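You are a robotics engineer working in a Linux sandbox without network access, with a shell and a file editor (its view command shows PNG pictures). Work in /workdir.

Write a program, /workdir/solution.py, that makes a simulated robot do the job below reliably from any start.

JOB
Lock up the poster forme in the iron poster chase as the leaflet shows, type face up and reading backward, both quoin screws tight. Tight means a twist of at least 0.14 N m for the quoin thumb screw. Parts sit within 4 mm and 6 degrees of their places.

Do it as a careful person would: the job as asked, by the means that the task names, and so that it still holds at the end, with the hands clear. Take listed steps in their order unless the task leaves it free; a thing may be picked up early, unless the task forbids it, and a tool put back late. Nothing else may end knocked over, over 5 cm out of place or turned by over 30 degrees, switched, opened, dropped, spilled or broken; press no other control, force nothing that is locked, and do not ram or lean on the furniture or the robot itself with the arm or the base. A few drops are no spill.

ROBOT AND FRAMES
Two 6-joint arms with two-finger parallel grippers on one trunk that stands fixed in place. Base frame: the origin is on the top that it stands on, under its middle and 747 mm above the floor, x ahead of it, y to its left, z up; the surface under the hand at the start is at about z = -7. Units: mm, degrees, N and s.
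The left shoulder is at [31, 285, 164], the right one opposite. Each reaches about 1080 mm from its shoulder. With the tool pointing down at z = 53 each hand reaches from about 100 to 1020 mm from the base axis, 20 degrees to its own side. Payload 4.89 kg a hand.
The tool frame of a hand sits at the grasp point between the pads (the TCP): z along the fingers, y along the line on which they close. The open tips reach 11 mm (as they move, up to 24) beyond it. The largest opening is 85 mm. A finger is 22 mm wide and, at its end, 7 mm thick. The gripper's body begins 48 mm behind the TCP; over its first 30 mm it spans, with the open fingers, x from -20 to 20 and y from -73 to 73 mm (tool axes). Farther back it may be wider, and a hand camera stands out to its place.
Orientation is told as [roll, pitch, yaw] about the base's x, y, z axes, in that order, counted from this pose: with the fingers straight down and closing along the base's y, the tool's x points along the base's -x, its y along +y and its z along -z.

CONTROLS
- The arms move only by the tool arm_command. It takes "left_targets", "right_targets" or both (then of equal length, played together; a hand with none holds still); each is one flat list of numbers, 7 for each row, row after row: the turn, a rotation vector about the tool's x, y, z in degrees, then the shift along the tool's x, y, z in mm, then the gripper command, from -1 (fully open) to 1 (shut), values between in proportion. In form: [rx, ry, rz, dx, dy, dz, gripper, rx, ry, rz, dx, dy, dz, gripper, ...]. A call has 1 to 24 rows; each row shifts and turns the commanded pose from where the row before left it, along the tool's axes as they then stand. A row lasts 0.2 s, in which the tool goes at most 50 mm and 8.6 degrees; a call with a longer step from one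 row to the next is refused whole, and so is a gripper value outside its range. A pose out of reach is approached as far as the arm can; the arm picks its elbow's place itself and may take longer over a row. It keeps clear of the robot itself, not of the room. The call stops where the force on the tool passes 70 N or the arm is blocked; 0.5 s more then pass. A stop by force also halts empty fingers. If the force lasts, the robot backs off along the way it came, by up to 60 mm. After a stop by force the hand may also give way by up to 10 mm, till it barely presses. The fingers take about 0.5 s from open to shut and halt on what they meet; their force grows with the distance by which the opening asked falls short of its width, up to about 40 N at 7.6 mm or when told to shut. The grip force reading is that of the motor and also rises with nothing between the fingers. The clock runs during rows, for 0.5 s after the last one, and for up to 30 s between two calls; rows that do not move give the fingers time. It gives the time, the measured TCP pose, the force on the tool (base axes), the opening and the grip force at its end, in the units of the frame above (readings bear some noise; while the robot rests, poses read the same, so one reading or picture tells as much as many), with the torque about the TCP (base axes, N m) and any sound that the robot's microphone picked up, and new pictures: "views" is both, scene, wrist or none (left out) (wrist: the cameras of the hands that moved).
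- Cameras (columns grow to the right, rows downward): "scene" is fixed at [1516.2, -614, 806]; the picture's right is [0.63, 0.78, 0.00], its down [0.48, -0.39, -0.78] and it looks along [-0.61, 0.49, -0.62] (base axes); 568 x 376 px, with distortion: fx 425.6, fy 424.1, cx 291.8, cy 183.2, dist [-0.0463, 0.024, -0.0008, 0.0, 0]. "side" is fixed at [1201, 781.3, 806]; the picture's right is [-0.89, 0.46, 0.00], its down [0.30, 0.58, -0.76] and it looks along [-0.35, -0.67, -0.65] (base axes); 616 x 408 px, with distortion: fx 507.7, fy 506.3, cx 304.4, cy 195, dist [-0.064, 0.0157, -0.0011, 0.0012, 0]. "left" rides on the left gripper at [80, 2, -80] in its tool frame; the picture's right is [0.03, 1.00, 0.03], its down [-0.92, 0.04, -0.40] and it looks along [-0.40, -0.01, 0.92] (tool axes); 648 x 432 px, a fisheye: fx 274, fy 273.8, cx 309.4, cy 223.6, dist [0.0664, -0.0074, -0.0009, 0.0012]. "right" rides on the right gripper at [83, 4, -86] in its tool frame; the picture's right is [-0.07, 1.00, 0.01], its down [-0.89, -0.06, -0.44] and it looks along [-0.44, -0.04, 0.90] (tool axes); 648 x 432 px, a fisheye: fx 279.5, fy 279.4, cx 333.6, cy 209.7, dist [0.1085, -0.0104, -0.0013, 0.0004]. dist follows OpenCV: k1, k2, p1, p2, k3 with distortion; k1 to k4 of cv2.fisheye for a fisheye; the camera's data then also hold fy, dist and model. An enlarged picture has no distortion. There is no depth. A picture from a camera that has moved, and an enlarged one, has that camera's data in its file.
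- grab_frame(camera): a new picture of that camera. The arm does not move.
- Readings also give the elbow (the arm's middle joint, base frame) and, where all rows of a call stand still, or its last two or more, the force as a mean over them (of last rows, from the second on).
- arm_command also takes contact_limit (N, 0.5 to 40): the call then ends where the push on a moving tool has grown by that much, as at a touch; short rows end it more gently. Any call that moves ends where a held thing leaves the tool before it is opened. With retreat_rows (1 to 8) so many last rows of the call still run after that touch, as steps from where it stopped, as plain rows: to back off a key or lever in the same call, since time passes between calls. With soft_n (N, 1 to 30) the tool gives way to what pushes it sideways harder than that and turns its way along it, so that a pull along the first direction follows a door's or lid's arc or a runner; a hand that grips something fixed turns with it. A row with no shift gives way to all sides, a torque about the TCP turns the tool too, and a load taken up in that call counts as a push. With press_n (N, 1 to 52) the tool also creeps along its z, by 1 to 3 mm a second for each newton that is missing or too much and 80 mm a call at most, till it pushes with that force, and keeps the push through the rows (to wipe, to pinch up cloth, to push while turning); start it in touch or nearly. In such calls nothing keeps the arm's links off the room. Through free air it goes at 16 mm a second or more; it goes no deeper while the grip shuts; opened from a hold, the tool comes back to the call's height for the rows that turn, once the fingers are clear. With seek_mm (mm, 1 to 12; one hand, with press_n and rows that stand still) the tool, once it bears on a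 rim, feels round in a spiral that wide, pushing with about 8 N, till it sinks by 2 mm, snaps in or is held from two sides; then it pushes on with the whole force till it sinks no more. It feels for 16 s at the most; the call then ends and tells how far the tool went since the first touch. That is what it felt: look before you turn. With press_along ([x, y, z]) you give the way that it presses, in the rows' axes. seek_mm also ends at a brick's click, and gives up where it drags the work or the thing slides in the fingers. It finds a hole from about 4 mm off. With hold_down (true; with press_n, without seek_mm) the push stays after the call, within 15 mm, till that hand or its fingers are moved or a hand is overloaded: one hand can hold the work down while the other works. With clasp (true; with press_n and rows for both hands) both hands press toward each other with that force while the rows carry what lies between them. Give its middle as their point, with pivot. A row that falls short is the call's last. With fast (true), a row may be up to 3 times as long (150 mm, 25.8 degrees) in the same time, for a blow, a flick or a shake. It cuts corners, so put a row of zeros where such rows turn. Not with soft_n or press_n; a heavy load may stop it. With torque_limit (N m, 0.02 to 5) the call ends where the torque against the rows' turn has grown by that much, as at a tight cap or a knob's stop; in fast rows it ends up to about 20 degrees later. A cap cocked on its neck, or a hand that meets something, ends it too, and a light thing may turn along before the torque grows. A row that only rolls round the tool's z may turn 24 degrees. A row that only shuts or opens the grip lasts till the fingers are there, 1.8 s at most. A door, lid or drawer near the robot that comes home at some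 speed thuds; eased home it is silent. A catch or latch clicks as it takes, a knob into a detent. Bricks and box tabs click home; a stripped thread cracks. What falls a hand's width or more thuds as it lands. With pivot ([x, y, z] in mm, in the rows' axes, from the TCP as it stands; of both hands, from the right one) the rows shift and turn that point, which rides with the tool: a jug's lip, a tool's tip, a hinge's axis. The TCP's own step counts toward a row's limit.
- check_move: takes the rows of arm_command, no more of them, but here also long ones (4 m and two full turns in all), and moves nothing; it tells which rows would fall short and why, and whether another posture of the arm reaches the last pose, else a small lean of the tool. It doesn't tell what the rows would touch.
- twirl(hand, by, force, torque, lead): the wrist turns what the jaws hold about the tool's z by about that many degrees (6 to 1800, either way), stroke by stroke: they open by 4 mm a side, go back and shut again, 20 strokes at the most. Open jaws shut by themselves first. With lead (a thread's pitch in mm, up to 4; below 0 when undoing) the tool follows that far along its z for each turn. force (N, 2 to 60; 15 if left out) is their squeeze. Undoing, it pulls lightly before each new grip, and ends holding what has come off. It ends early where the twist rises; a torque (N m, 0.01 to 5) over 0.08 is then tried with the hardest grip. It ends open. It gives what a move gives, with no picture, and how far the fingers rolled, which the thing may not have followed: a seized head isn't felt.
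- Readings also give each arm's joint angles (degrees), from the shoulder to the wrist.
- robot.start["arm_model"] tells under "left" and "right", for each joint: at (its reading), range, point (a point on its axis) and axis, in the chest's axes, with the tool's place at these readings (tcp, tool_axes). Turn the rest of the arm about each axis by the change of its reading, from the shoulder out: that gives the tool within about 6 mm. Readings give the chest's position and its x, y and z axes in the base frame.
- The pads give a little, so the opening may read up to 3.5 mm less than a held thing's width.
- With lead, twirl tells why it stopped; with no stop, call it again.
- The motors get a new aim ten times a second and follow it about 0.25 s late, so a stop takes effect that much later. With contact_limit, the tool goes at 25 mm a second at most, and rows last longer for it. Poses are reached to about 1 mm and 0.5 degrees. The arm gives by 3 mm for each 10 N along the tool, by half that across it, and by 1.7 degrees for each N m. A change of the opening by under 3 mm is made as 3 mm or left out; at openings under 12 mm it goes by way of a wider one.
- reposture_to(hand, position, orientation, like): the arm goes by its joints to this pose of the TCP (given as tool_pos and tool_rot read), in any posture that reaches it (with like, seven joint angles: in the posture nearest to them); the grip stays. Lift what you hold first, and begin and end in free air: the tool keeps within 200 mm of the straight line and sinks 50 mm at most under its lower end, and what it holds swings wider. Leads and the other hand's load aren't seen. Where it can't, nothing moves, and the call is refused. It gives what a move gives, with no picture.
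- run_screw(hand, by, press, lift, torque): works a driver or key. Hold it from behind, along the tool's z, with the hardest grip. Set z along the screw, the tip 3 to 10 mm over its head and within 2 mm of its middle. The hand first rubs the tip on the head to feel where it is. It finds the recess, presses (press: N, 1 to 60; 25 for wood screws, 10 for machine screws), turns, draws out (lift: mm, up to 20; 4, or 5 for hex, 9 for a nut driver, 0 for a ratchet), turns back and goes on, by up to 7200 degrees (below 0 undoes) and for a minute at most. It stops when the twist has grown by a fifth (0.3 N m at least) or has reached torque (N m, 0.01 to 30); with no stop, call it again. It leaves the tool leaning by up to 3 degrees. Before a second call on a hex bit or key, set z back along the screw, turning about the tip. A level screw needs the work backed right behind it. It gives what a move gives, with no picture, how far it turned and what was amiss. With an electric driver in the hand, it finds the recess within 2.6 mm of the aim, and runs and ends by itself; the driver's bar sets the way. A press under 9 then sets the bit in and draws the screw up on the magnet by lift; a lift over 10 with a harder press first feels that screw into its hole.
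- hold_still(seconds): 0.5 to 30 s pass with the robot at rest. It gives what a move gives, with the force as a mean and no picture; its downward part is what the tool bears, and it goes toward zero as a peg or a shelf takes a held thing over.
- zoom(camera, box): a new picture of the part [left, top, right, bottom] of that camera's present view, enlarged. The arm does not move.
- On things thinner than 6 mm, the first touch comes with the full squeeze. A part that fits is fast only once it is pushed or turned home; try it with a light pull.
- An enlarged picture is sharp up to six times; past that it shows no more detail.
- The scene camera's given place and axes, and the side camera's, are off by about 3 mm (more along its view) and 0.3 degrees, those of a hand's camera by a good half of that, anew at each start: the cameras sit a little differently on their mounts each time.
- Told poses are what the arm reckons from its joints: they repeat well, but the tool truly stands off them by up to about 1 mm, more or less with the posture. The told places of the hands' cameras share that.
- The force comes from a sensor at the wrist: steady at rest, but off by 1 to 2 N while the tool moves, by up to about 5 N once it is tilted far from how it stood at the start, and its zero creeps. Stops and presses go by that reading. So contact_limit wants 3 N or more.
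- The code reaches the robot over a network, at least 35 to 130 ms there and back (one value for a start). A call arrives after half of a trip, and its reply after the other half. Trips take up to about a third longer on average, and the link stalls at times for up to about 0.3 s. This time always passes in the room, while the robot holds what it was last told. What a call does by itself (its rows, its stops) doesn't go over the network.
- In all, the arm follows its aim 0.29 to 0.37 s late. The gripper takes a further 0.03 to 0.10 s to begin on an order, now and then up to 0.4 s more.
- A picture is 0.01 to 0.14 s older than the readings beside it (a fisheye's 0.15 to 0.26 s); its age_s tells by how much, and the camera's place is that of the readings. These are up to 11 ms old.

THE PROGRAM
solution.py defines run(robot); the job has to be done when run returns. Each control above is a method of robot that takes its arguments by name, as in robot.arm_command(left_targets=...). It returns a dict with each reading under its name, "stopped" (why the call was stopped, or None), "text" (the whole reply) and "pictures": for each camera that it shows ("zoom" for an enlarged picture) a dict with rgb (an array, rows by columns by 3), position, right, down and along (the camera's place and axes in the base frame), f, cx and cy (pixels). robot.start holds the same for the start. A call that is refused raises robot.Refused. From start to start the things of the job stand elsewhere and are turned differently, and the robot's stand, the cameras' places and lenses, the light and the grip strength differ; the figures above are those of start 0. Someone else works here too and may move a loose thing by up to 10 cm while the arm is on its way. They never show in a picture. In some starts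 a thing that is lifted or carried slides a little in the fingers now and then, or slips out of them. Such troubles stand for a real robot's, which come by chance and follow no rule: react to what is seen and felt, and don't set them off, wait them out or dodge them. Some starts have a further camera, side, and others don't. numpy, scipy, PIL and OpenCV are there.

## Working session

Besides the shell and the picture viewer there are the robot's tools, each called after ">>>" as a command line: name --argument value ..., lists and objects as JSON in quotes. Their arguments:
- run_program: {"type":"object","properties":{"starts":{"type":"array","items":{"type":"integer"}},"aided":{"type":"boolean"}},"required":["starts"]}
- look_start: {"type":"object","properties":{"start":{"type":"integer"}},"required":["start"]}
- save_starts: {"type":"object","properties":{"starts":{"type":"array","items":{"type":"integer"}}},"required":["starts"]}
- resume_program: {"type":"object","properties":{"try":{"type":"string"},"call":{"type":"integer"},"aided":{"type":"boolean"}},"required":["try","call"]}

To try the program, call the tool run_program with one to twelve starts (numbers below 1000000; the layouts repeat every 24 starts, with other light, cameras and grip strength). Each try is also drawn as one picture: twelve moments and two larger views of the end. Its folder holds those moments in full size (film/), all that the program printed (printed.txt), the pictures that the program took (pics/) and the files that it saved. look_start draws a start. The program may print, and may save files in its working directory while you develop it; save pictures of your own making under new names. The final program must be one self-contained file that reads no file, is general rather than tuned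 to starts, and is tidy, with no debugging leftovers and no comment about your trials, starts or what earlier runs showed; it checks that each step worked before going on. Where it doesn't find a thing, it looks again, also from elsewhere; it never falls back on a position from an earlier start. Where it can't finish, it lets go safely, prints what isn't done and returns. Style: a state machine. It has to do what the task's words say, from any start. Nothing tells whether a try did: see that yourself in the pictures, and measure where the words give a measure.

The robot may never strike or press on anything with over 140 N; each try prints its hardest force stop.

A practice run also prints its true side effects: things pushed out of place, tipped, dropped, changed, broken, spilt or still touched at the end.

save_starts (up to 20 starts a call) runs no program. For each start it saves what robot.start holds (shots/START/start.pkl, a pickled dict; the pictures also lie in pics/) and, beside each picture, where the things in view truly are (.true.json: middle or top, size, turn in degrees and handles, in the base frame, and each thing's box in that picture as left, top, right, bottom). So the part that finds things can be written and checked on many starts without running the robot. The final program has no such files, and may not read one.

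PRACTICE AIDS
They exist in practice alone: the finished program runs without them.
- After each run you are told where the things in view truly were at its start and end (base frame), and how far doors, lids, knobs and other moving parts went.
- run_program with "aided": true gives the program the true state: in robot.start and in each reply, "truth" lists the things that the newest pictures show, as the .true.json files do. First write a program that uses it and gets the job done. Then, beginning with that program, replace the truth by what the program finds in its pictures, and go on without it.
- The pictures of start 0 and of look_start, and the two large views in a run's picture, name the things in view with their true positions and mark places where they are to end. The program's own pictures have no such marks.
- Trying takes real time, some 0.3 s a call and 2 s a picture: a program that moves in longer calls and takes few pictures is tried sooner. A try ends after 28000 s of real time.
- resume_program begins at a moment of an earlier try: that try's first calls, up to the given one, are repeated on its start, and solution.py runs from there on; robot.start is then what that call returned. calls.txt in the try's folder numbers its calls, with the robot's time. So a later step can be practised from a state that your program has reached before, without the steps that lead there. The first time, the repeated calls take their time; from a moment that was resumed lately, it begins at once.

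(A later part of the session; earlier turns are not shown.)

View /workdir/v/i.png

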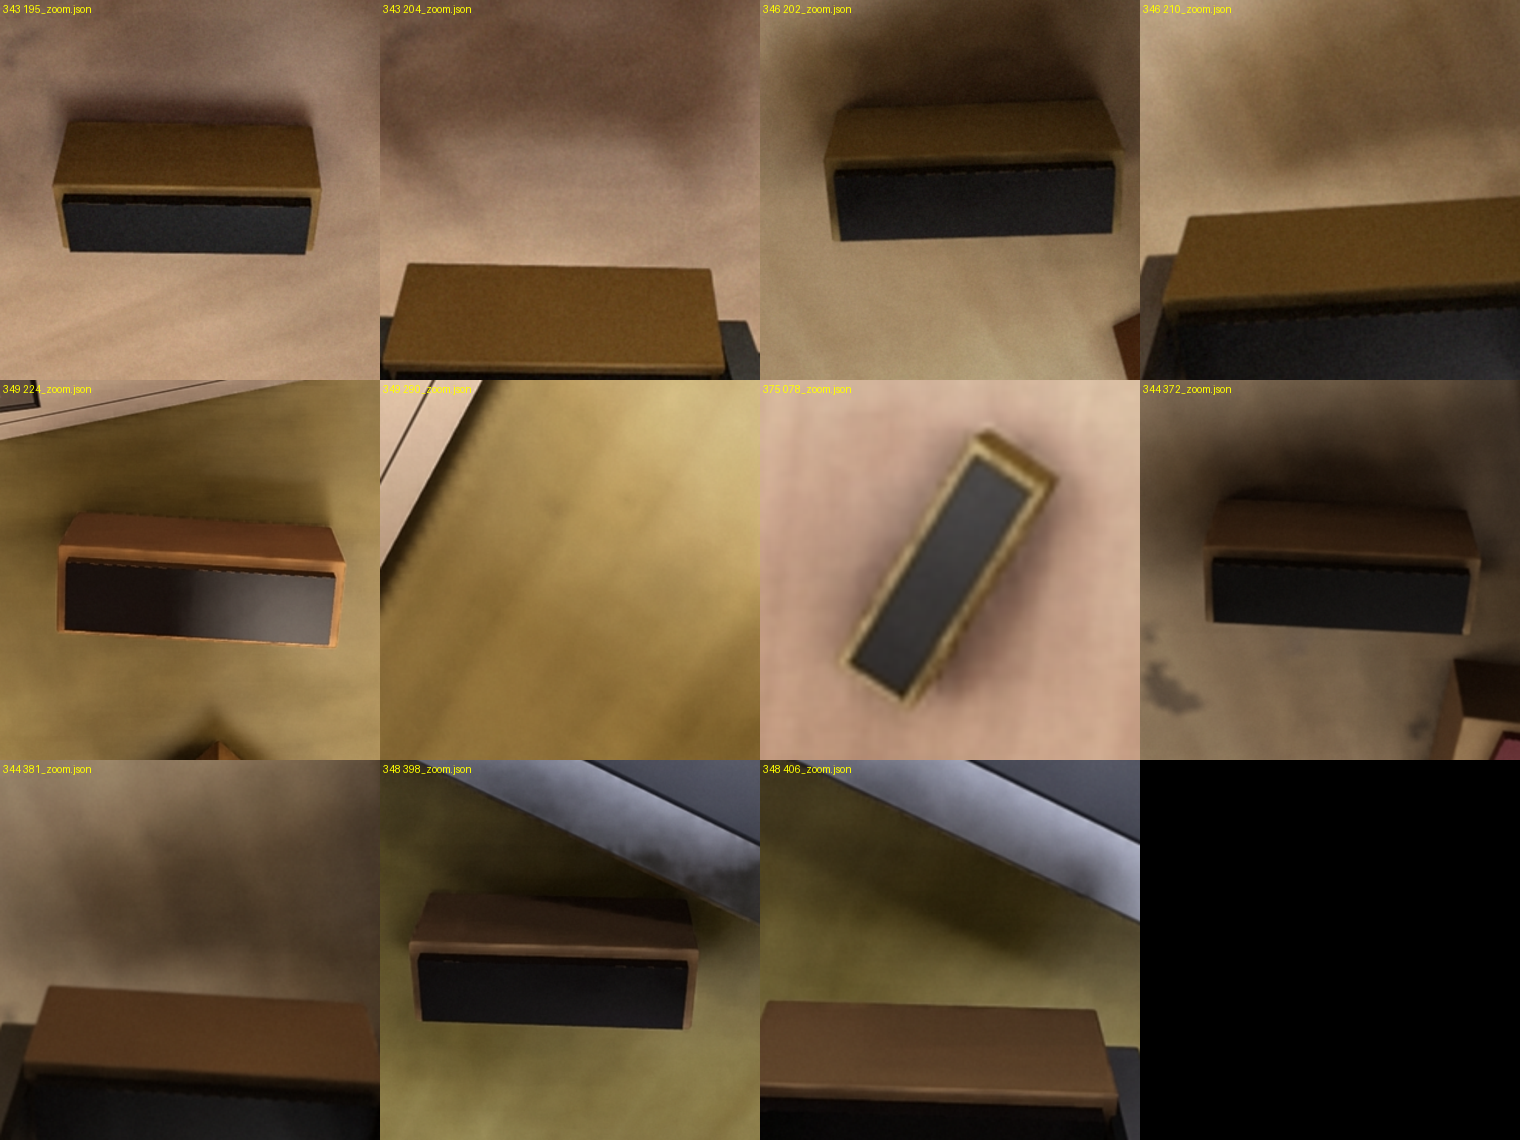

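>>> run_program --starts '[355,356,358,359,361,362,363,364,365,366,376,378]'

```text
start 355: the program ran to its end; ended at 1751 s after 897 calls; force stops 0; side effects: none; picture: runs/057_start355/film.png
truly, at the start (base frame, mm): poster letter p middle [850.0, -324.0, 10.0], turned 176.0 degrees; poster letter r middle [963.0, -278.0, 10.0], turned 92.0 degrees; poster letter i middle [1048.0, -323.0, 10.0], turned 135.0 degrees; poster letter n middle [682.0, -490.0, 10.0], turned 88.0 degrees; poster letter t middle [674.0, -243.0, 10.0], turned 89.0 degrees; poster letter s middle [703.0, -353.0, 10.0], turned -12.0 degrees; poster letter a middle [760.0, -290.0, 10.0], turned 32.0 degrees; poster letter l middle [794.0, -390.0, 10.0], turned -146.0 degrees; poster letter e middle [645.0, -375.0, 10.0], turned 6.0 degrees; beech furniture stick middle [1009.0, 251.0, 6.0], turned -153.0 degrees; beech furniture stick middle [948.0, -9.0, 6.0], turned 40.0 degrees; brass rule middle [728.0, 153.0, 10.0], turned -92.0 degrees; red side stick middle [865.0, -551.0, 6.0], turned 51.0 degrees; steel quoin middle [826.0, 113.0, 10.0], turned 104.0 degrees; steel quoin middle [902.0, -156.0, 10.0], turned -106.0 degrees; quoin thumb screw middle [674.0, 130.0, 11.0], turned -165.0 degrees
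truly, at the end (base frame, mm): poster letter p middle [719.0, -70.0, 21.0], turned 88.0 degrees; poster letter r middle [717.0, -101.0, 21.0], turned 88.0 degrees; poster letter i middle [717.0, -124.0, 21.0], turned -92.0 degrees; poster letter n middle [716.0, -148.0, 21.0], turned 88.0 degrees; poster letter t middle [715.0, -179.0, 21.0], turned 88.0 degrees; poster letter s middle [779.0, -75.0, 21.0], turned 88.0 degrees; poster letter a middle [778.0, -112.0, 21.0], turned 88.0 degrees; poster letter l middle [777.0, -146.0, 21.0], turned 88.0 degrees; poster letter e middle [775.0, -179.0, 21.0], turned 88.0 degrees; beech furniture stick middle [810.0, -128.0, 18.0], turned 88.0 degrees; beech furniture stick middle [684.0, -123.0, 18.0], turned 88.0 degrees; brass rule middle [747.0, -125.0, 21.0], turned -92.0 degrees; red side stick middle [762.0, -48.0, 18.0], turned -2.0 degrees; steel quoin middle [761.0, -30.0, 22.0], turned 177.0 degrees; steel quoin middle [830.0, -129.0, 22.0], turned -93.0 degrees; quoin thumb screw middle [830.0, -129.0, 33.0], turned 49.0 degrees
Setback: the letter L is not where it was.
The forme is locked up.

start 356: the program ran to its end; ended at 1998 s after 1022 calls; force stops 0; side effects: none; picture: runs/057_start356/film.png
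truly, at the start (base frame, mm): poster letter p middle [877.0, -322.0, 11.0], turned 139.0 degrees; poster letter r middle [1031.0, -125.0, 11.0], turned -119.0 degrees; poster letter i middle [663.0, -343.0, 11.0], turned 45.0 degrees; poster letter n middle [861.0, -214.0, 11.0], turned 106.0 degrees; poster letter t middle [766.0, -175.0, 11.0], turned -3.0 degrees; poster letter s middle [681.0, -229.0, 11.0], turned -125.0 degrees; poster letter a middle [994.0, -47.0, 11.0], turned 98.0 degrees; poster letter l middle [801.0, -340.0, 11.0], turned -162.0 degrees; poster letter e middle [798.0, -269.0, 11.0], turned -95.0 degrees; beech furniture stick middle [840.0, 215.0, 7.0], turned 84.0 degrees; beech furniture stick middle [1015.0, 272.0, 7.0], turned -148.0 degrees; brass rule middle [959.0, 137.0, 11.0], turned -62.0 degrees; red side stick middle [785.0, 234.0, 7.0], turned 78.0 degrees; steel quoin middle [889.0, 533.0, 11.0], turned 10.0 degrees; steel quoin middle [862.0, -452.0, 11.0], turned 7.0 degrees; quoin thumb screw middle [942.0, 370.0, 13.0], turned -128.0 degrees
truly, at the end (base frame, mm): poster letter p middle [748.0, 40.0, 22.0], turned 85.0 degrees; poster letter r middle [746.0, 10.0, 22.0], turned 85.0 degrees; poster letter i middle [744.0, -13.0, 22.0], turned 85.0 degrees; poster letter n middle [742.0, -37.0, 22.0], turned 85.0 degrees; poster letter t middle [739.0, -67.0, 22.0], turned 85.0 degrees; poster letter s middle [808.0, 32.0, 22.0], turned 85.0 degrees; poster letter a middle [805.0, -4.0, 22.0], turned 85.0 degrees; poster letter l middle [802.0, -38.0, 22.0], turned 85.0 degrees; poster letter e middle [799.0, -70.0, 22.0], turned 85.0 degrees; beech furniture stick middle [711.0, -10.0, 19.0], turned -95.0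 degrees; beech furniture stick middle [836.0, -21.0, 19.0], turned 85.0 degrees; brass rule middle [774.0, -15.0, 22.0], turned -95.0 degrees; red side stick middle [791.0, 60.0, 19.0], turned -5.0 degrees; steel quoin middle [791.0, 78.0, 23.0], turned -6.0 degrees; steel quoin middle [855.0, -23.0, 23.0], turned -96.0 degrees; quoin thumb screw middle [855.0, -23.0, 34.0], turned -1.0 degrees
Setback: the letter E has slipped out of the jaws.
The forme is locked up.

start 358: the program ran to its end; ended at 1888 s after 982 calls; force stops 0; side effects: none; picture: runs/057_start358/film.png
truly, at the start (base frame, mm): poster letter p middle [1009.0, -109.0, 7.0], turned -154.0 degrees; poster letter r middle [700.0, -276.0, 7.0], turned 16.0 degrees; poster letter i middle [752.0, -514.0, 7.0], turned -174.0 degrees; poster letter n middle [901.0, -358.0, 7.0], turned -112.0 degrees; poster letter t middle [967.0, -513.0, 7.0], turned 166.0 degrees; poster letter s middle [1011.0, -255.0, 7.0], turned 79.0 degrees; poster letter a middle [798.0, -268.0, 7.0], turned 75.0 degrees; poster letter l middle [962.0, -378.0, 7.0], turned 4.0 degrees; poster letter e middle [993.0, -192.0, 7.0], turned -18.0 degrees; beech furniture stick middle [842.0, 139.0, 3.0], turned -92.0 degrees; beech furniture stick middle [682.0, 134.0, 3.0], turned -89.0 degrees; brass rule middle [1027.0, 299.0, 7.0], turned -75.0 degrees; red side stick middle [742.0, 189.0, 3.0], turned -105.0 degrees; steel quoin middle [790.0, 434.0, 7.0], turned 144.0 degrees; steel quoin middle [808.0, -407.0, 7.0], turned -69.0 degrees; quoin thumb screw middle [872.0, 245.0, 9.0], turned 167.0 degrees
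truly, at the end (base frame, mm): poster letter p middle [758.0, -49.0, 18.0], turned 92.0 degrees; poster letter r middle [759.0, -78.0, 18.0], turned 92.0 degrees; poster letter i middle [759.0, -101.0, 18.0], turned -88.0 degrees; poster letter n middle [760.0, -124.0, 18.0], turned 92.0 degrees; poster letter t middle [761.0, -154.0, 18.0], turned 92.0 degrees; poster letter s middle [816.0, -49.0, 18.0], turned 92.0 degrees; poster letter a middle [818.0, -85.0, 18.0], turned 92.0 degrees; poster letter l middle [819.0, -118.0, 18.0], turned 92.0 degrees; poster letter e middle [820.0, -150.0, 18.0], turned 92.0 degrees; beech furniture stick middle [728.0, -102.0, 15.0], turned -88.0 degrees; beech furniture stick middle [850.0, -98.0, 15.0], turned 92.0 degrees; brass rule middle [789.0, -100.0, 18.0], turned -88.0 degrees; red side stick middle [797.0, -24.0, 15.0], turned 1.0 degrees; steel quoin middle [796.0, -7.0, 19.0], turned -179.0 degrees; steel quoin middle [868.0, -98.0, 19.0], turned 92.0 degrees; quoin thumb screw middle [796.0, -7.0, 30.0], turned 163.0 degrees
The forme is locked up.

start 359: the program ran to its end; ended at 2177 s after 1130 calls; force stops 0; side effects: none; picture: runs/057_start359/film.png
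truly, at the start (base frame, mm): poster letter p middle [929.0, -56.0, 11.0], turned -112.0 degrees; poster letter r middle [792.0, -218.0, 11.0], turned 49.0 degrees; poster letter i middle [897.0, -371.0, 11.0], turned -94.0 degrees; poster letter n middle [866.0, -193.0, 11.0], turned -80.0 degrees; poster letter t middle [702.0, -509.0, 11.0], turned -91.0 degrees; poster letter s middle [870.0, -527.0, 11.0], turned 31.0 degrees; poster letter a middle [683.0, -242.0, 11.0], turned 24.0 degrees; poster letter l middle [752.0, -284.0, 11.0], turned 61.0 degrees; poster letter e middle [907.0, -276.0, 11.0], turned -78.0 degrees; beech furniture stick middle [1001.0, 111.0, 8.0], turned 109.0 degrees; beech furniture stick middle [777.0, 182.0, 8.0], turned 76.0 degrees; brass rule middle [736.0, 425.0, 11.0], turned 91.0 degrees; red side stick middle [685.0, 215.0, 8.0], turned -94.0 degrees; steel quoin middle [866.0, 154.0, 12.0], turned 84.0 degrees; steel quoin middle [686.0, -376.0, 12.0], turned -5.0 degrees; quoin thumb screw middle [895.0, 48.0, 13.0], turned 143.0 degrees
truly, at the end (base frame, mm): poster letter p middle [723.0, -1.0, 24.0], turned 87.0 degrees; poster letter r middle [721.0, -32.0, 24.0], turned 87.0 degrees; poster letter i middle [719.0, -56.0, 24.0], turned -93.0 degrees; poster letter n middle [718.0, -81.0, 24.0], turned 87.0 degrees; poster letter t middle [716.0, -113.0, 24.0], turned 87.0 degrees; poster letter s middle [785.0, -7.0, 24.0], turned 87.0 degrees; poster letter a middle [783.0, -45.0, 24.0], turned 87.0 degrees; poster letter l middle [781.0, -81.0, 24.0], turned 87.0 degrees; poster letter e middle [779.0, -114.0, 24.0], turned 87.0 degrees; beech furniture stick middle [816.0, -62.0, 20.0], turned -93.0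 degrees; beech furniture stick middle [686.0, -54.0, 20.0], turned 87.0 degrees; brass rule middle [751.0, -58.0, 24.0], turned 87.0 degrees; red side stick middle [766.0, 21.0, 20.0], turned -3.0 degrees; steel quoin middle [766.0, 40.0, 24.0], turned -4.0 degrees; steel quoin middle [836.0, -63.0, 24.0], turned 86.0 degrees; quoin thumb screw middle [836.0, -63.0, 36.0], turned -168.0 degrees
Setback: the letter R is not where it was.
The forme is locked up.

start 361: the program ran to its end; ended at 2562 s after 1131 calls; force stops 0; side effects: none; picture: runs/057_start361/film.png
truly, at the start (base frame, mm): poster letter p middle [766.0, -447.0, 5.0], turned -128.0 degrees; poster letter r middle [671.0, -424.0, 5.0], turned 149.0 degrees; poster letter i middle [584.0, -414.0, 5.0], turned 16.0 degrees; poster letter n middle [925.0, -373.0, 5.0], turned -164.0 degrees; poster letter t middle [871.0, -471.0, 5.0], turned -175.0 degrees; poster letter s middle [608.0, -338.0, 5.0], turned -81.0 degrees; poster letter a middle [767.0, -316.0, 5.0], turned 176.0 degrees; poster letter l middle [884.0, -215.0, 5.0], turned -127.0 degrees; poster letter e middle [837.0, -326.0, 5.0], turned -10.0 degrees; beech furniture stick middle [715.0, 73.0, 1.0], turned -94.0 degrees; beech furniture stick middle [765.0, 91.0, 1.0], turned -82.0 degrees; brass rule middle [711.0, -590.0, 5.0], turned -30.0 degrees; red side stick middle [662.0, 193.0, 1.0], turned 102.0 degrees; steel quoin middle [989.0, -84.0, 5.0], turned 120.0 degrees; steel quoin middle [654.0, 369.0, 5.0], turned 164.0 degrees; quoin thumb screw middle [868.0, -128.0, 7.0], turned -48.0 degrees
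truly, at the end (base frame, mm): poster letter p middle [661.0, -111.0, 17.0], turned 86.0 degrees; poster letter r middle [658.0, -143.0, 17.0], turned 86.0 degrees; poster letter i middle [656.0, -168.0, 17.0], turned 86.0 degrees; poster letter n middle [655.0, -194.0, 17.0], turned 86.0 degrees; poster letter t middle [652.0, -226.0, 17.0], turned 86.0 degrees; poster letter s middle [725.0, -118.0, 17.0], turned 86.0 degrees; poster letter a middle [723.0, -157.0, 17.0], turned 86.0 degrees; poster letter l middle [720.0, -195.0, 17.0], turned 86.0 degrees; poster letter e middle [717.0, -229.0, 17.0], turned 86.0 degrees; beech furniture stick middle [757.0, -175.0, 14.0], turned -94.0 degrees; beech furniture stick middle [621.0, -165.0, 14.0], turned -94.0 degrees; brass rule middle [689.0, -170.0, 17.0], turned 86.0 degrees; red side stick middle [708.0, -89.0, 14.0], turned 176.0 degrees; steel quoin middle [799.0, 102.0, 5.0], turned -19.0 degrees; steel quoin middle [776.0, -177.0, 18.0], turned -94.0 degrees; quoin thumb screw middle [776.0, -177.0, 36.0], turned -42.0 degrees
Setback: the screw did not enter its hole.
Setback: something is in the way of the screw.
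Setback: something is in the way of the screw.
Setback: the screw was not found.
Setback: the screw is out of reach.
Setback: the jaws did not shut on the quoin.
Setback: the screw was not found.
Setback: the jaws did not shut on the quoin.
Not done: the quoin is not in its place; the screw is not in its place; a screw is not tight; a screw is not tight.

start 362: the program ran to its end; ended at 2003 s after 1018 calls; force stops 0; side effects: none; picture: runs/057_start362/film.png
truly, at the start (base frame, mm): poster letter p middle [919.0, -460.0, 2.0], turned -78.0 degrees; poster letter r middle [779.0, -505.0, 2.0], turned -166.0 degrees; poster letter i middle [664.0, -564.0, 2.0], turned -118.0 degrees; poster letter n middle [704.0, -283.0, 2.0], turned -73.0 degrees; poster letter t middle [916.0, -389.0, 2.0], turned 76.0 degrees; poster letter s middle [996.0, -302.0, 2.0], turned -68.0 degrees; poster letter a middle [788.0, -289.0, 2.0], turned -99.0 degrees; poster letter l middle [661.0, -473.0, 2.0], turned -54.0 degrees; poster letter e middle [727.0, -402.0, 2.0], turned -48.0 degrees; beech furniture stick middle [812.0, 118.0, -1.0], turned -94.0 degrees; beech furniture stick middle [769.0, 105.0, -1.0], turned 84.0 degrees; brass rule middle [892.0, 117.0, 2.0], turned 89.0 degrees; red side stick middle [713.0, 147.0, -1.0], turned 77.0 degrees; steel quoin middle [990.0, -43.0, 3.0], turned 90.0 degrees; steel quoin middle [779.0, -617.0, 3.0], turned -159.0 degrees; quoin thumb screw middle [956.0, 384.0, 4.0], turned 51.0 degrees
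truly, at the end (base frame, mm): poster letter p middle [745.0, -84.0, 15.0], turned 83.0 degrees; poster letter r middle [741.0, -116.0, 15.0], turned 83.0 degrees; poster letter i middle [738.0, -140.0, 15.0], turned -97.0 degrees; poster letter n middle [735.0, -165.0, 15.0], turned 83.0 degrees; poster letter t middle [731.0, -197.0, 15.0], turned 83.0 degrees; poster letter s middle [808.0, -94.0, 15.0], turned 83.0 degrees; poster letter a middle [803.0, -133.0, 15.0], turned 83.0 degrees; poster letter l middle [799.0, -169.0, 15.0], turned 83.0 degrees; poster letter e middle [795.0, -202.0, 15.0], turned 83.0 degrees; beech furniture stick middle [704.0, -136.0, 11.0], turned -97.0 degrees; beech furniture stick middle [836.0, -152.0, 11.0], turned -97.0 degrees; brass rule middle [770.0, -144.0, 15.0], turned -97.0 degrees; red side stick middle [791.0, -65.0, 11.0], turned 173.0 degrees; steel quoin middle [792.0, -45.0, 15.0], turned 173.0 degrees; steel quoin middle [856.0, -154.0, 15.0], turned -98.0 degrees; quoin thumb screw middle [856.0, -154.0, 27.0], turned 70.0 degrees
Setback: the rule has slipped out of the jaws.
Setback: the rule is not where it was.
The forme is locked up.

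start 363: the program ran to its end; ended at 1912 s after 994 calls; force stops 0; side effects: none; picture: runs/057_start363/film.png
truly, at the start (base frame, mm): poster letter p middle [905.0, -445.0, 9.0], turned 137.0 degrees; poster letter r middle [696.0, -293.0, 9.0], turned -7.0 degrees; poster letter i middle [815.0, -258.0, 9.0], turned 97.0 degrees; poster letter n middle [954.0, -318.0, 9.0], turned -137.0 degrees; poster letter t middle [800.0, -472.0, 9.0], turned -17.0 degrees; poster letter s middle [678.0, -369.0, 9.0], turned -63.0 degrees; poster letter a middle [974.0, -159.0, 9.0], turned -81.0 degrees; poster letter l middle [776.0, -321.0, 9.0], turned 5.0 degrees; poster letter e middle [983.0, -467.0, 9.0], turned -13.0 degrees; beech furniture stick middle [886.0, 147.0, 5.0], turned 90.0 degrees; beech furniture stick middle [998.0, 333.0, 5.0], turned 6.0 degrees; brass rule middle [834.0, 142.0, 9.0], turned 84.0 degrees; red side stick middle [762.0, 121.0, 5.0], turned -83.0 degrees; steel quoin middle [1041.0, -40.0, 9.0], turned 83.0 degrees; steel quoin middle [784.0, -593.0, 9.0], turned -37.0 degrees; quoin thumb screw middle [841.0, 390.0, 11.0], turned 126.0 degrees
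truly, at the end (base frame, mm): poster letter p middle [751.0, -71.0, 21.0], turned 83.0 degrees; poster letter r middle [747.0, -101.0, 21.0], turned 83.0 degrees; poster letter i middle [745.0, -124.0, 21.0], turned -97.0 degrees; poster letter n middle [742.0, -149.0, 21.0], turned 83.0 degrees; poster letter t middle [738.0, -179.0, 21.0], turned 83.0 degrees; poster letter s middle [811.0, -81.0, 21.0], turned 83.0 degrees; poster letter a middle [807.0, -117.0, 21.0], turned 83.0 degrees; poster letter l middle [803.0, -152.0, 21.0], turned 83.0 degrees; poster letter e middle [799.0, -184.0, 21.0], turned 83.0 degrees; beech furniture stick middle [712.0, -121.0, 17.0], turned -97.0 degrees; beech furniture stick middle [838.0, -135.0, 17.0], turned -97.0 degrees; brass rule middle [775.0, -128.0, 21.0], turned -97.0 degrees; red side stick middle [795.0, -52.0, 17.0], turned 173.0 degrees; steel quoin middle [797.0, -35.0, 21.0], turned 173.0 degrees; steel quoin middle [857.0, -138.0, 21.0], turned 82.0 degrees; quoin thumb screw middle [857.0, -138.0, 33.0], turned 84.0 degrees
Setback: the beech stick has slipped out of the jaws.
Setback: the rule has slipped out of the jaws.
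Setback: the letter A has slipped out of the jaws.
The forme is locked up.

start 364: the program ran to its end; ended at 1769 s after 981 calls; force stops 0; side effects: none; picture: runs/057_start364/film.png
truly, at the start (base frame, mm): poster letter p middle [647.0, -447.0, 2.0], turned -139.0 degrees; poster letter r middle [916.0, -357.0, 2.0], turned 9.0 degrees; poster letter i middle [997.0, -376.0, 2.0], turned 48.0 degrees; poster letter n middle [932.0, -49.0, 2.0], turned -152.0 degrees; poster letter t middle [799.0, -350.0, 2.0], turned -91.0 degrees; poster letter s middle [738.0, -449.0, 2.0], turned 9.0 degrees; poster letter a middle [940.0, -226.0, 2.0], turned 7.0 degrees; poster letter l middle [1054.0, -251.0, 2.0], turned -172.0 degrees; poster letter e middle [707.0, -357.0, 2.0], turned 131.0 degrees; beech furniture stick middle [865.0, 426.0, -1.0], turned -7.0 degrees; beech furniture stick middle [733.0, 161.0, -1.0], turned 86.0 degrees; brass rule middle [826.0, 146.0, 2.0], turned 83.0 degrees; red side stick middle [689.0, 176.0, -1.0], turned 82.0 degrees; steel quoin middle [958.0, 154.0, 3.0], turned 156.0 degrees; steel quoin middle [809.0, -573.0, 3.0], turned 128.0 degrees; quoin thumb screw middle [777.0, 178.0, 4.0], turned 68.0 degrees
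truly, at the end (base frame, mm): poster letter p middle [716.0, -53.0, 15.0], turned 86.0 degrees; poster letter r middle [714.0, -86.0, 15.0], turned 86.0 degrees; poster letter i middle [712.0, -111.0, 15.0], turned 86.0 degrees; poster letter n middle [710.0, -137.0, 15.0], turned 86.0 degrees; poster letter t middle [708.0, -169.0, 15.0], turned 86.0 degrees; poster letter s middle [781.0, -61.0, 15.0], turned 86.0 degrees; poster letter a middle [778.0, -100.0, 15.0], turned 86.0 degrees; poster letter l middle [775.0, -137.0, 15.0], turned 86.0 degrees; poster letter e middle [773.0, -172.0, 15.0], turned 86.0 degrees; beech furniture stick middle [812.0, -118.0, 11.0], turned -94.0 degrees; beech furniture stick middle [677.0, -108.0, 11.0], turned -94.0 degrees; brass rule middle [744.0, -113.0, 15.0], turned 86.0 degrees; red side stick middle [762.0, -31.0, 11.0], turned -4.0 degrees; steel quoin middle [764.0, -11.0, 15.0], turned -5.0 degrees; steel quoin middle [833.0, -120.0, 15.0], turned -95.0 degrees; quoin thumb screw middle [833.0, -120.0, 28.0], turned -11.0 degrees
Setback: the side stick has slid to the tips of the jaws.
The forme is locked up.

start 365: the program ran to its end; ended at 2072 s after 1073 calls; force stops 0; side effects: none; picture: runs/057_start365/film.png
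truly, at the start (base frame, mm): poster letter p middle [810.0, -160.0, 10.0], turned -97.0 degrees; poster letter r middle [704.0, -161.0, 10.0], turned 113.0 degrees; poster letter i middle [666.0, -444.0, 10.0], turned -52.0 degrees; poster letter n middle [961.0, -356.0, 10.0], turned 173.0 degrees; poster letter t middle [860.0, -223.0, 10.0], turned -159.0 degrees; poster letter s middle [927.0, -132.0, 10.0], turned -97.0 degrees; poster letter a middle [1054.0, -65.0, 10.0], turned 14.0 degrees; poster letter l middle [891.0, -469.0, 10.0], turned 83.0 degrees; poster letter e middle [977.0, 10.0, 10.0], turned -116.0 degrees; beech furniture stick middle [900.0, 278.0, 6.0], turned 88.0 degrees; beech furniture stick middle [798.0, 190.0, 6.0], turned 3.0 degrees; brass rule middle [729.0, 295.0, 10.0], turned 93.0 degrees; red side stick middle [694.0, 284.0, 6.0], turned 89.0 degrees; steel quoin middle [992.0, 215.0, 10.0], turned -160.0 degrees; steel quoin middle [804.0, -375.0, 10.0], turned 30.0 degrees; quoin thumb screw middle [896.0, 529.0, 11.0], turned -56.0 degrees
truly, at the end (base frame, mm): poster letter p middle [742.0, 61.0, 21.0], turned 89.0 degrees; poster letter r middle [741.0, 31.0, 21.0], turned 90.0 degrees; poster letter i middle [741.0, 8.0, 21.0], turned 90.0 degrees; poster letter n middle [741.0, -16.0, 21.0], turned 90.0 degrees; poster letter t middle [741.0, -46.0, 21.0], turned 89.0 degrees; poster letter s middle [801.0, 58.0, 21.0], turned 90.0 degrees; poster letter a middle [801.0, 22.0, 21.0], turned 90.0 degrees; poster letter l middle [801.0, -12.0, 21.0], turned 89.0 degrees; poster letter e middle [800.0, -44.0, 21.0], turned 89.0 degrees; beech furniture stick middle [709.0, 8.0, 18.0], turned 90.0 degrees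; beech furniture stick middle [833.0, 7.0, 18.0], turned -91.0 degrees; brass rule middle [771.0, 8.0, 21.0], turned 89.0 degrees; red side stick middle [782.0, 84.0, 18.0], turned 179.0 degrees; steel quoin middle [784.0, 102.0, 21.0], turned 179.0 degrees; steel quoin middle [852.0, 7.0, 21.0], turned -92.0 degrees; quoin thumb screw middle [852.0, 7.0, 33.0], turned -96.0 degrees
Setback: the letter N does not lie as it was thought to.
Setback: the letter I has slipped out of the jaws.
Setback: the letter S has slipped out of the jaws.
The forme is locked up.

start 366: the program ran to its end; ended at 2334 s after 1117 calls; force stops 0; side effects: none; picture: runs/057_start366/film.png
truly, at the start (base frame, mm): poster letter p middle [663.0, -458.0, 2.0], turned -123.0 degrees; poster letter r middle [974.0, 11.0, 2.0], turned -100.0 degrees; poster letter i middle [683.0, -180.0, 2.0], turned 137.0 degrees; poster letter n middle [920.0, -300.0, 2.0], turned 72.0 degrees; poster letter t middle [857.0, -155.0, 2.0], turned -111.0 degrees; poster letter s middle [679.0, -327.0, 2.0], turned -150.0 degrees; poster letter a middle [765.0, -157.0, 2.0], turned -136.0 degrees; poster letter l middle [753.0, -431.0, 2.0], turned -121.0 degrees; poster letter e middle [943.0, -137.0, 2.0], turned 99.0 degrees; beech furniture stick middle [817.0, 297.0, -2.0], turned 83.0 degrees; beech furniture stick middle [742.0, 300.0, -2.0], turned 71.0 degrees; brass rule middle [950.0, 136.0, 2.0], turned 40.0 degrees; red side stick middle [668.0, 278.0, -2.0], turned 86.0 degrees; steel quoin middle [995.0, 323.0, 2.0], turned -148.0 degrees; steel quoin middle [820.0, -388.0, 2.0], turned 86.0 degrees; quoin thumb screw middle [955.0, 420.0, 3.0], turned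 143.0 degrees
truly, at the end (base frame, mm): poster letter p middle [718.0, 87.0, 13.0], turned 88.0 degrees; poster letter r middle [717.0, 57.0, 13.0], turned 88.0 degrees; poster letter i middle [717.0, 33.0, 13.0], turned -92.0 degrees; poster letter n middle [716.0, 9.0, 13.0], turned 88.0 degrees; poster letter t middle [715.0, -21.0, 13.0], turned 88.0 degrees; poster letter s middle [778.0, 82.0, 13.0], turned 88.0 degrees; poster letter a middle [777.0, 46.0, 13.0], turned 88.0 degrees; poster letter l middle [776.0, 12.0, 13.0], turned 88.0 degrees; poster letter e middle [775.0, -20.0, 13.0], turned 88.0 degrees; beech furniture stick middle [684.0, 34.0, 10.0], turned -92.0 degrees; beech furniture stick middle [809.0, 31.0, 10.0], turned 88.0 degrees; brass rule middle [747.0, 33.0, 13.0], turned -92.0 degrees; red side stick middle [760.0, 109.0, 10.0], turned -2.0 degrees; steel quoin middle [759.0, 127.0, 13.0], turned -2.0 degrees; steel quoin middle [828.0, 30.0, 13.0], turned -92.0 degrees; quoin thumb screw middle [759.0, 127.0, 25.0], turned 147.0 degrees
Setback: the letter N does not lie as it was thought to.
Setback: the quoin has slipped out of the jaws.
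The forme is locked up.

start 376: the program ran to its end; ended at 1673 s after 903 calls; force stops 0; side effects: none; picture: runs/057_start376/film.png
truly, at the start (base frame, mm): poster letter p middle [824.0, -278.0, 9.0], turned -179.0 degrees; poster letter r middle [665.0, -300.0, 9.0], turned -157.0 degrees; poster letter i middle [1027.0, -258.0, 9.0], turned -24.0 degrees; poster letter n middle [579.0, -43.0, 9.0], turned -110.0 degrees; poster letter t middle [835.0, -383.0, 9.0], turned 115.0 degrees; poster letter s middle [792.0, -210.0, 9.0], turned 20.0 degrees; poster letter a middle [906.0, -450.0, 9.0], turned -7.0 degrees; poster letter l middle [922.0, -210.0, 9.0], turned 169.0 degrees; poster letter e middle [672.0, -379.0, 9.0], turned 4.0 degrees; beech furniture stick middle [951.0, 116.0, 5.0], turned 51.0 degrees; beech furniture stick middle [778.0, 198.0, 5.0], turned 54.0 degrees; brass rule middle [702.0, 464.0, 9.0], turned -121.0 degrees; red side stick middle [680.0, 201.0, 5.0], turned 95.0 degrees; steel quoin middle [997.0, 372.0, 9.0], turned -35.0 degrees; steel quoin middle [742.0, -524.0, 9.0], turned 4.0 degrees; quoin thumb screw middle [876.0, 278.0, 11.0], turned -5.0 degrees
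truly, at the end (base frame, mm): poster letter p middle [724.0, 14.0, 20.0], turned 89.0 degrees; poster letter r middle [724.0, -16.0, 20.0], turned 89.0 degrees; poster letter i middle [724.0, -39.0, 20.0], turned -91.0 degrees; poster letter n middle [723.0, -63.0, 20.0], turned 89.0 degrees; poster letter t middle [723.0, -92.0, 20.0], turned 89.0 degrees; poster letter s middle [784.0, 11.0, 20.0], turned 89.0 degrees; poster letter a middle [783.0, -26.0, 20.0], turned 89.0 degrees; poster letter l middle [783.0, -60.0, 20.0], turned 89.0 degrees; poster letter e middle [782.0, -91.0, 20.0], turned 89.0 degrees; beech furniture stick middle [815.0, -40.0, 17.0], turned -91.0 degrees; beech furniture stick middle [692.0, -39.0, 17.0], turned -91.0 degrees; brass rule middle [753.0, -39.0, 20.0], turned 89.0 degrees; red side stick middle [765.0, 36.0, 17.0], turned 179.0 degrees; steel quoin middle [765.0, 54.0, 21.0], turned -2.0 degrees; steel quoin middle [834.0, -40.0, 21.0], turned 88.0 degrees; quoin thumb screw middle [765.0, 54.0, 32.0], turned -138.0 degrees
The forme is locked up.

start 378: the program ran to its end; ended at 1870 s after 998 calls; force stops 0; side effects: none; picture: runs/057_start378/film.png
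truly, at the start (base frame, mm): poster letter p middle [917.0, -360.0, 5.0], turned -31.0 degrees; poster letter r middle [807.0, -342.0, 5.0], turned -51.0 degrees; poster letter i middle [941.0, -430.0, 5.0], turned 170.0 degrees; poster letter n middle [888.0, -281.0, 5.0], turned 83.0 degrees; poster letter t middle [721.0, -510.0, 5.0], turned -58.0 degrees; poster letter s middle [731.0, -262.0, 5.0], turned -150.0 degrees; poster letter a middle [801.0, -244.0, 5.0], turned -21.0 degrees; poster letter l middle [949.0, -127.0, 5.0], turned -20.0 degrees; poster letter e middle [663.0, -269.0, 5.0], turned -86.0 degrees; beech furniture stick middle [747.0, 184.0, 2.0], turned 77.0 degrees; beech furniture stick middle [901.0, 87.0, 2.0], turned -83.0 degrees; brass rule middle [808.0, 209.0, 5.0], turned 101.0 degrees; red side stick middle [704.0, 214.0, 2.0], turned 86.0 degrees; steel quoin middle [830.0, 515.0, 6.0], turned 159.0 degrees; steel quoin middle [807.0, -164.0, 6.0], turned -18.0 degrees; quoin thumb screw middle [963.0, 68.0, 7.0], turned -157.0 degrees
truly, at the end (base frame, mm): poster letter p middle [735.0, 32.0, 17.0], turned 87.0 degrees; poster letter r middle [733.0, 4.0, 17.0], turned 87.0 degrees; poster letter i middle [732.0, -19.0, 17.0], turned -93.0 degrees; poster letter n middle [731.0, -42.0, 17.0], turned 87.0 degrees; poster letter t middle [729.0, -71.0, 17.0], turned 87.0 degrees; poster letter s middle [793.0, 27.0, 17.0], turned 87.0 degrees; poster letter a middle [791.0, -8.0, 17.0], turned 87.0 degrees; poster letter l middle [789.0, -41.0, 17.0], turned 87.0 degrees; poster letter e middle [787.0, -72.0, 17.0], turned 87.0 degrees; beech furniture stick middle [701.0, -17.0, 13.0], turned 87.0 degrees; beech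 furniture stick middle [822.0, -24.0, 13.0], turned -94.0 degrees; brass rule middle [761.0, -20.0, 17.0], turned -93.0 degrees; red side stick middle [776.0, 53.0, 13.0], turned -4.0 degrees; steel quoin middle [777.0, 70.0, 17.0], turned 176.0 degrees; steel quoin middle [840.0, -25.0, 17.0], turned 85.0 degrees; quoin thumb screw middle [777.0, 70.0, 28.0], turned -7.0 degrees
The forme is locked up.
```

View /workdir/runs/057_start361/film.png

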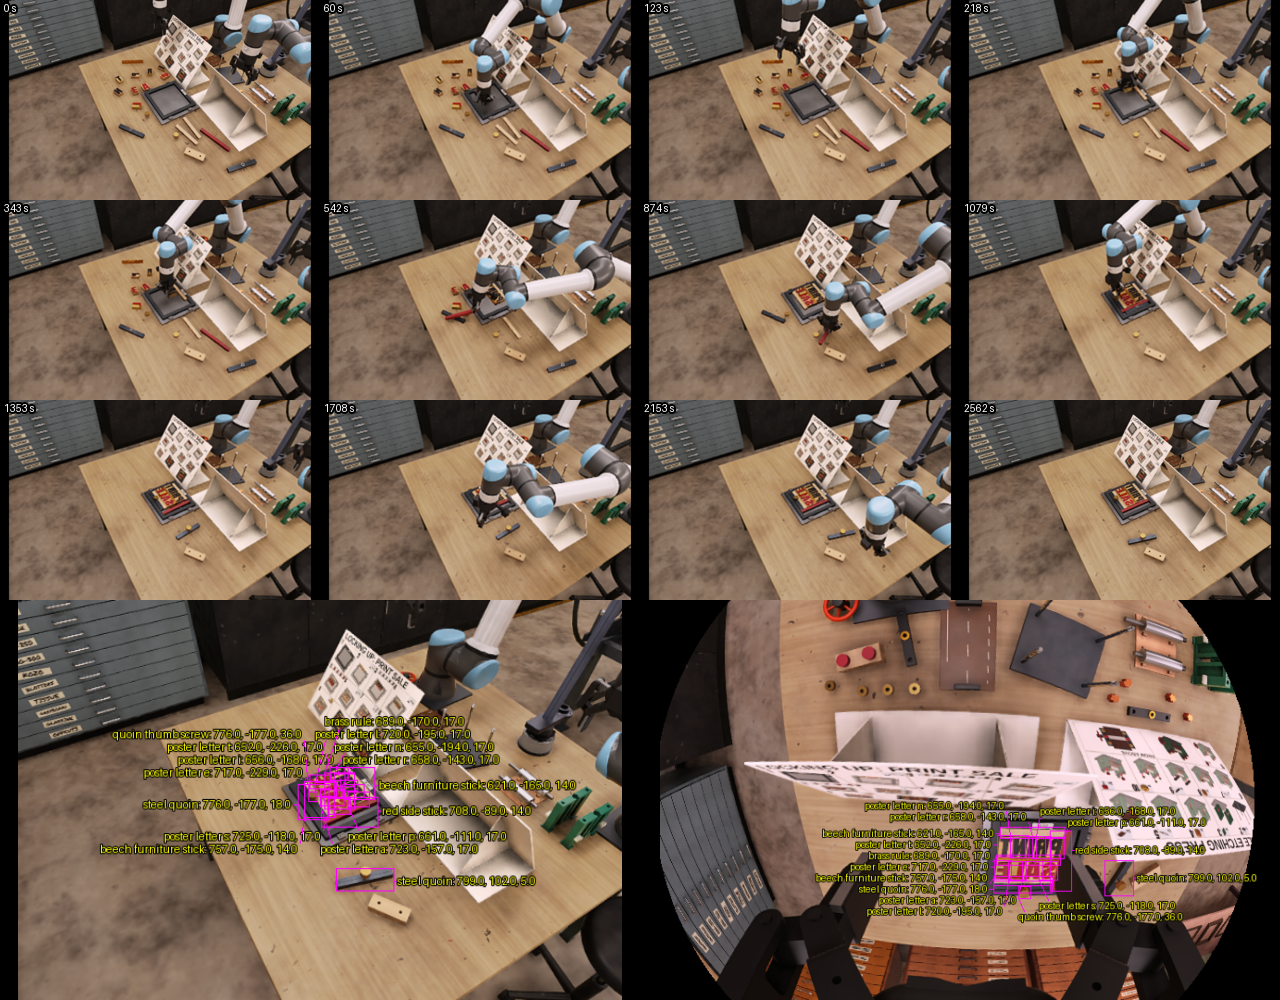

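```bash
cd /workdir && ls runs/057_start361/pics/*.png | sed 's/.*\///' | sort -n | awk -F_ '$1>700' | tr '\n' ' '; cat build.py; cat probes/full.py; cat r.sh
```

```text
701_zoom.png 713_zoom.png 717_zoom.png 726_zoom.png 729_zoom.png 739_zoom.png 747_zoom.png 750_zoom.png 759_zoom.png 762_zoom.png 765_zoom.png 768_zoom.png 777_zoom.png 780_zoom.png 788_zoom.png 792_zoom.png 799_zoom.png 802_zoom.png 812_zoom.png 818_zoom.png 826_zoom.png 834_zoom.png 837_zoom.png 840_zoom.png 843_zoom.png 846_zoom.png 850_zoom.png 853_zoom.png 856_zoom.png 859_zoom.png 863_zoom.png 866_zoom.png 870_zoom.png 873_zoom.png 877_zoom.png 880_zoom.png 885_zoom.png 888_zoom.png 892_zoom.png 895_zoom.png 900_zoom.png 903_zoom.png 906_zoom.png 909_zoom.png 912_zoom.png 915_zoom.png 919_zoom.png 922_zoom.png 926_zoom.png 929_zoom.png 932_zoom.png 935_zoom.png 939_zoom.png 942_zoom.png 954_zoom.png 957_zoom.png 960_zoom.png 964_zoom.png 967_zoom.png 970_zoom.png 975_zoom.png 978_zoom.png 983_zoom.png 987_zoom.png 990_zoom.png 995_zoom.png 998_zoom.png 1001_zoom.png 1004_zoom.png 1008_zoom.png 1011_zoom.png 1015_zoom.png 1018_zoom.png 1022_zoom.png 1029_zoom.png 1032_zoom.png 1043_zoom.png 1052_zoom.png 1055_zoom.png 1058_zoom.png 1062_zoom.png 1065_zoom.png 1068_zoom.png 1071_zoom.png 1075_zoom.png 1078_zoom.png 1081_zoom.png 1085_zoom.png 1088_zoom.png 1092_zoom.png 1095_zoom.png 1099_zoom.png 1102_zoom.png 1106_zoom.png 1109_zoom.png 1113_zoom.png 1116_zoom.png 1119_zoom.png 1122_zoom.png 1125_zoom.png 1128_zoom.png 1132_zoom.png 1135_zoom.png 1139_zoom.png 1142_zoom.png 1145_zoom.png 1154_zoom.png 1157_zoom.png 1167_zoom.png 1178_zoom.png 1181_zoom.png 1184_zoom.png 1187_zoom.png 1190_zoom.png 1193_zoom.png import glob,sys,pickle,base64
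def source(extra=None,state=None):
    s=''.join(open(f).read() for f in sorted(glob.glob('/workdir/src/*.py')))
    if extra=='final': return ''.join(l for l in s.splitlines(True) if not l.rstrip().endswith('#D'))
    if state:
        f,*n=state.split(':'); d=pickle.load(open(f,'rb')); d=d[int(n[0])] if n else d
        s+='\nCALL=%s'%(n[-1] if n else 0)+'\nSTATE=%r\n'%pickle.dumps({k:v for k,v in d.items() if k not in('wide','overview')})
    return s+('\n'+open('/workdir/probes/common.py').read()+open(extra).read() if extra else '')
if __name__=='__main__': open('/workdir/solution.py','w').write(source(*sys.argv[1:]))
def main(robot):
    job=Job(robot)
    if 'STATE' in globals(): restore(job,pickle.loads(STATE)); job.run(State.CHOOSE)
    else: job.run()
r () 
{ 
    echo "=== $1";
    awk -v a=$2 -v z=$3 '/^\[/{n=substr($1,2)+0} n>=a&&n<=z' runs/$1/log.txt | grep -v "see [A-Z] \|lead\|leant" | cut -c1-120
}
```

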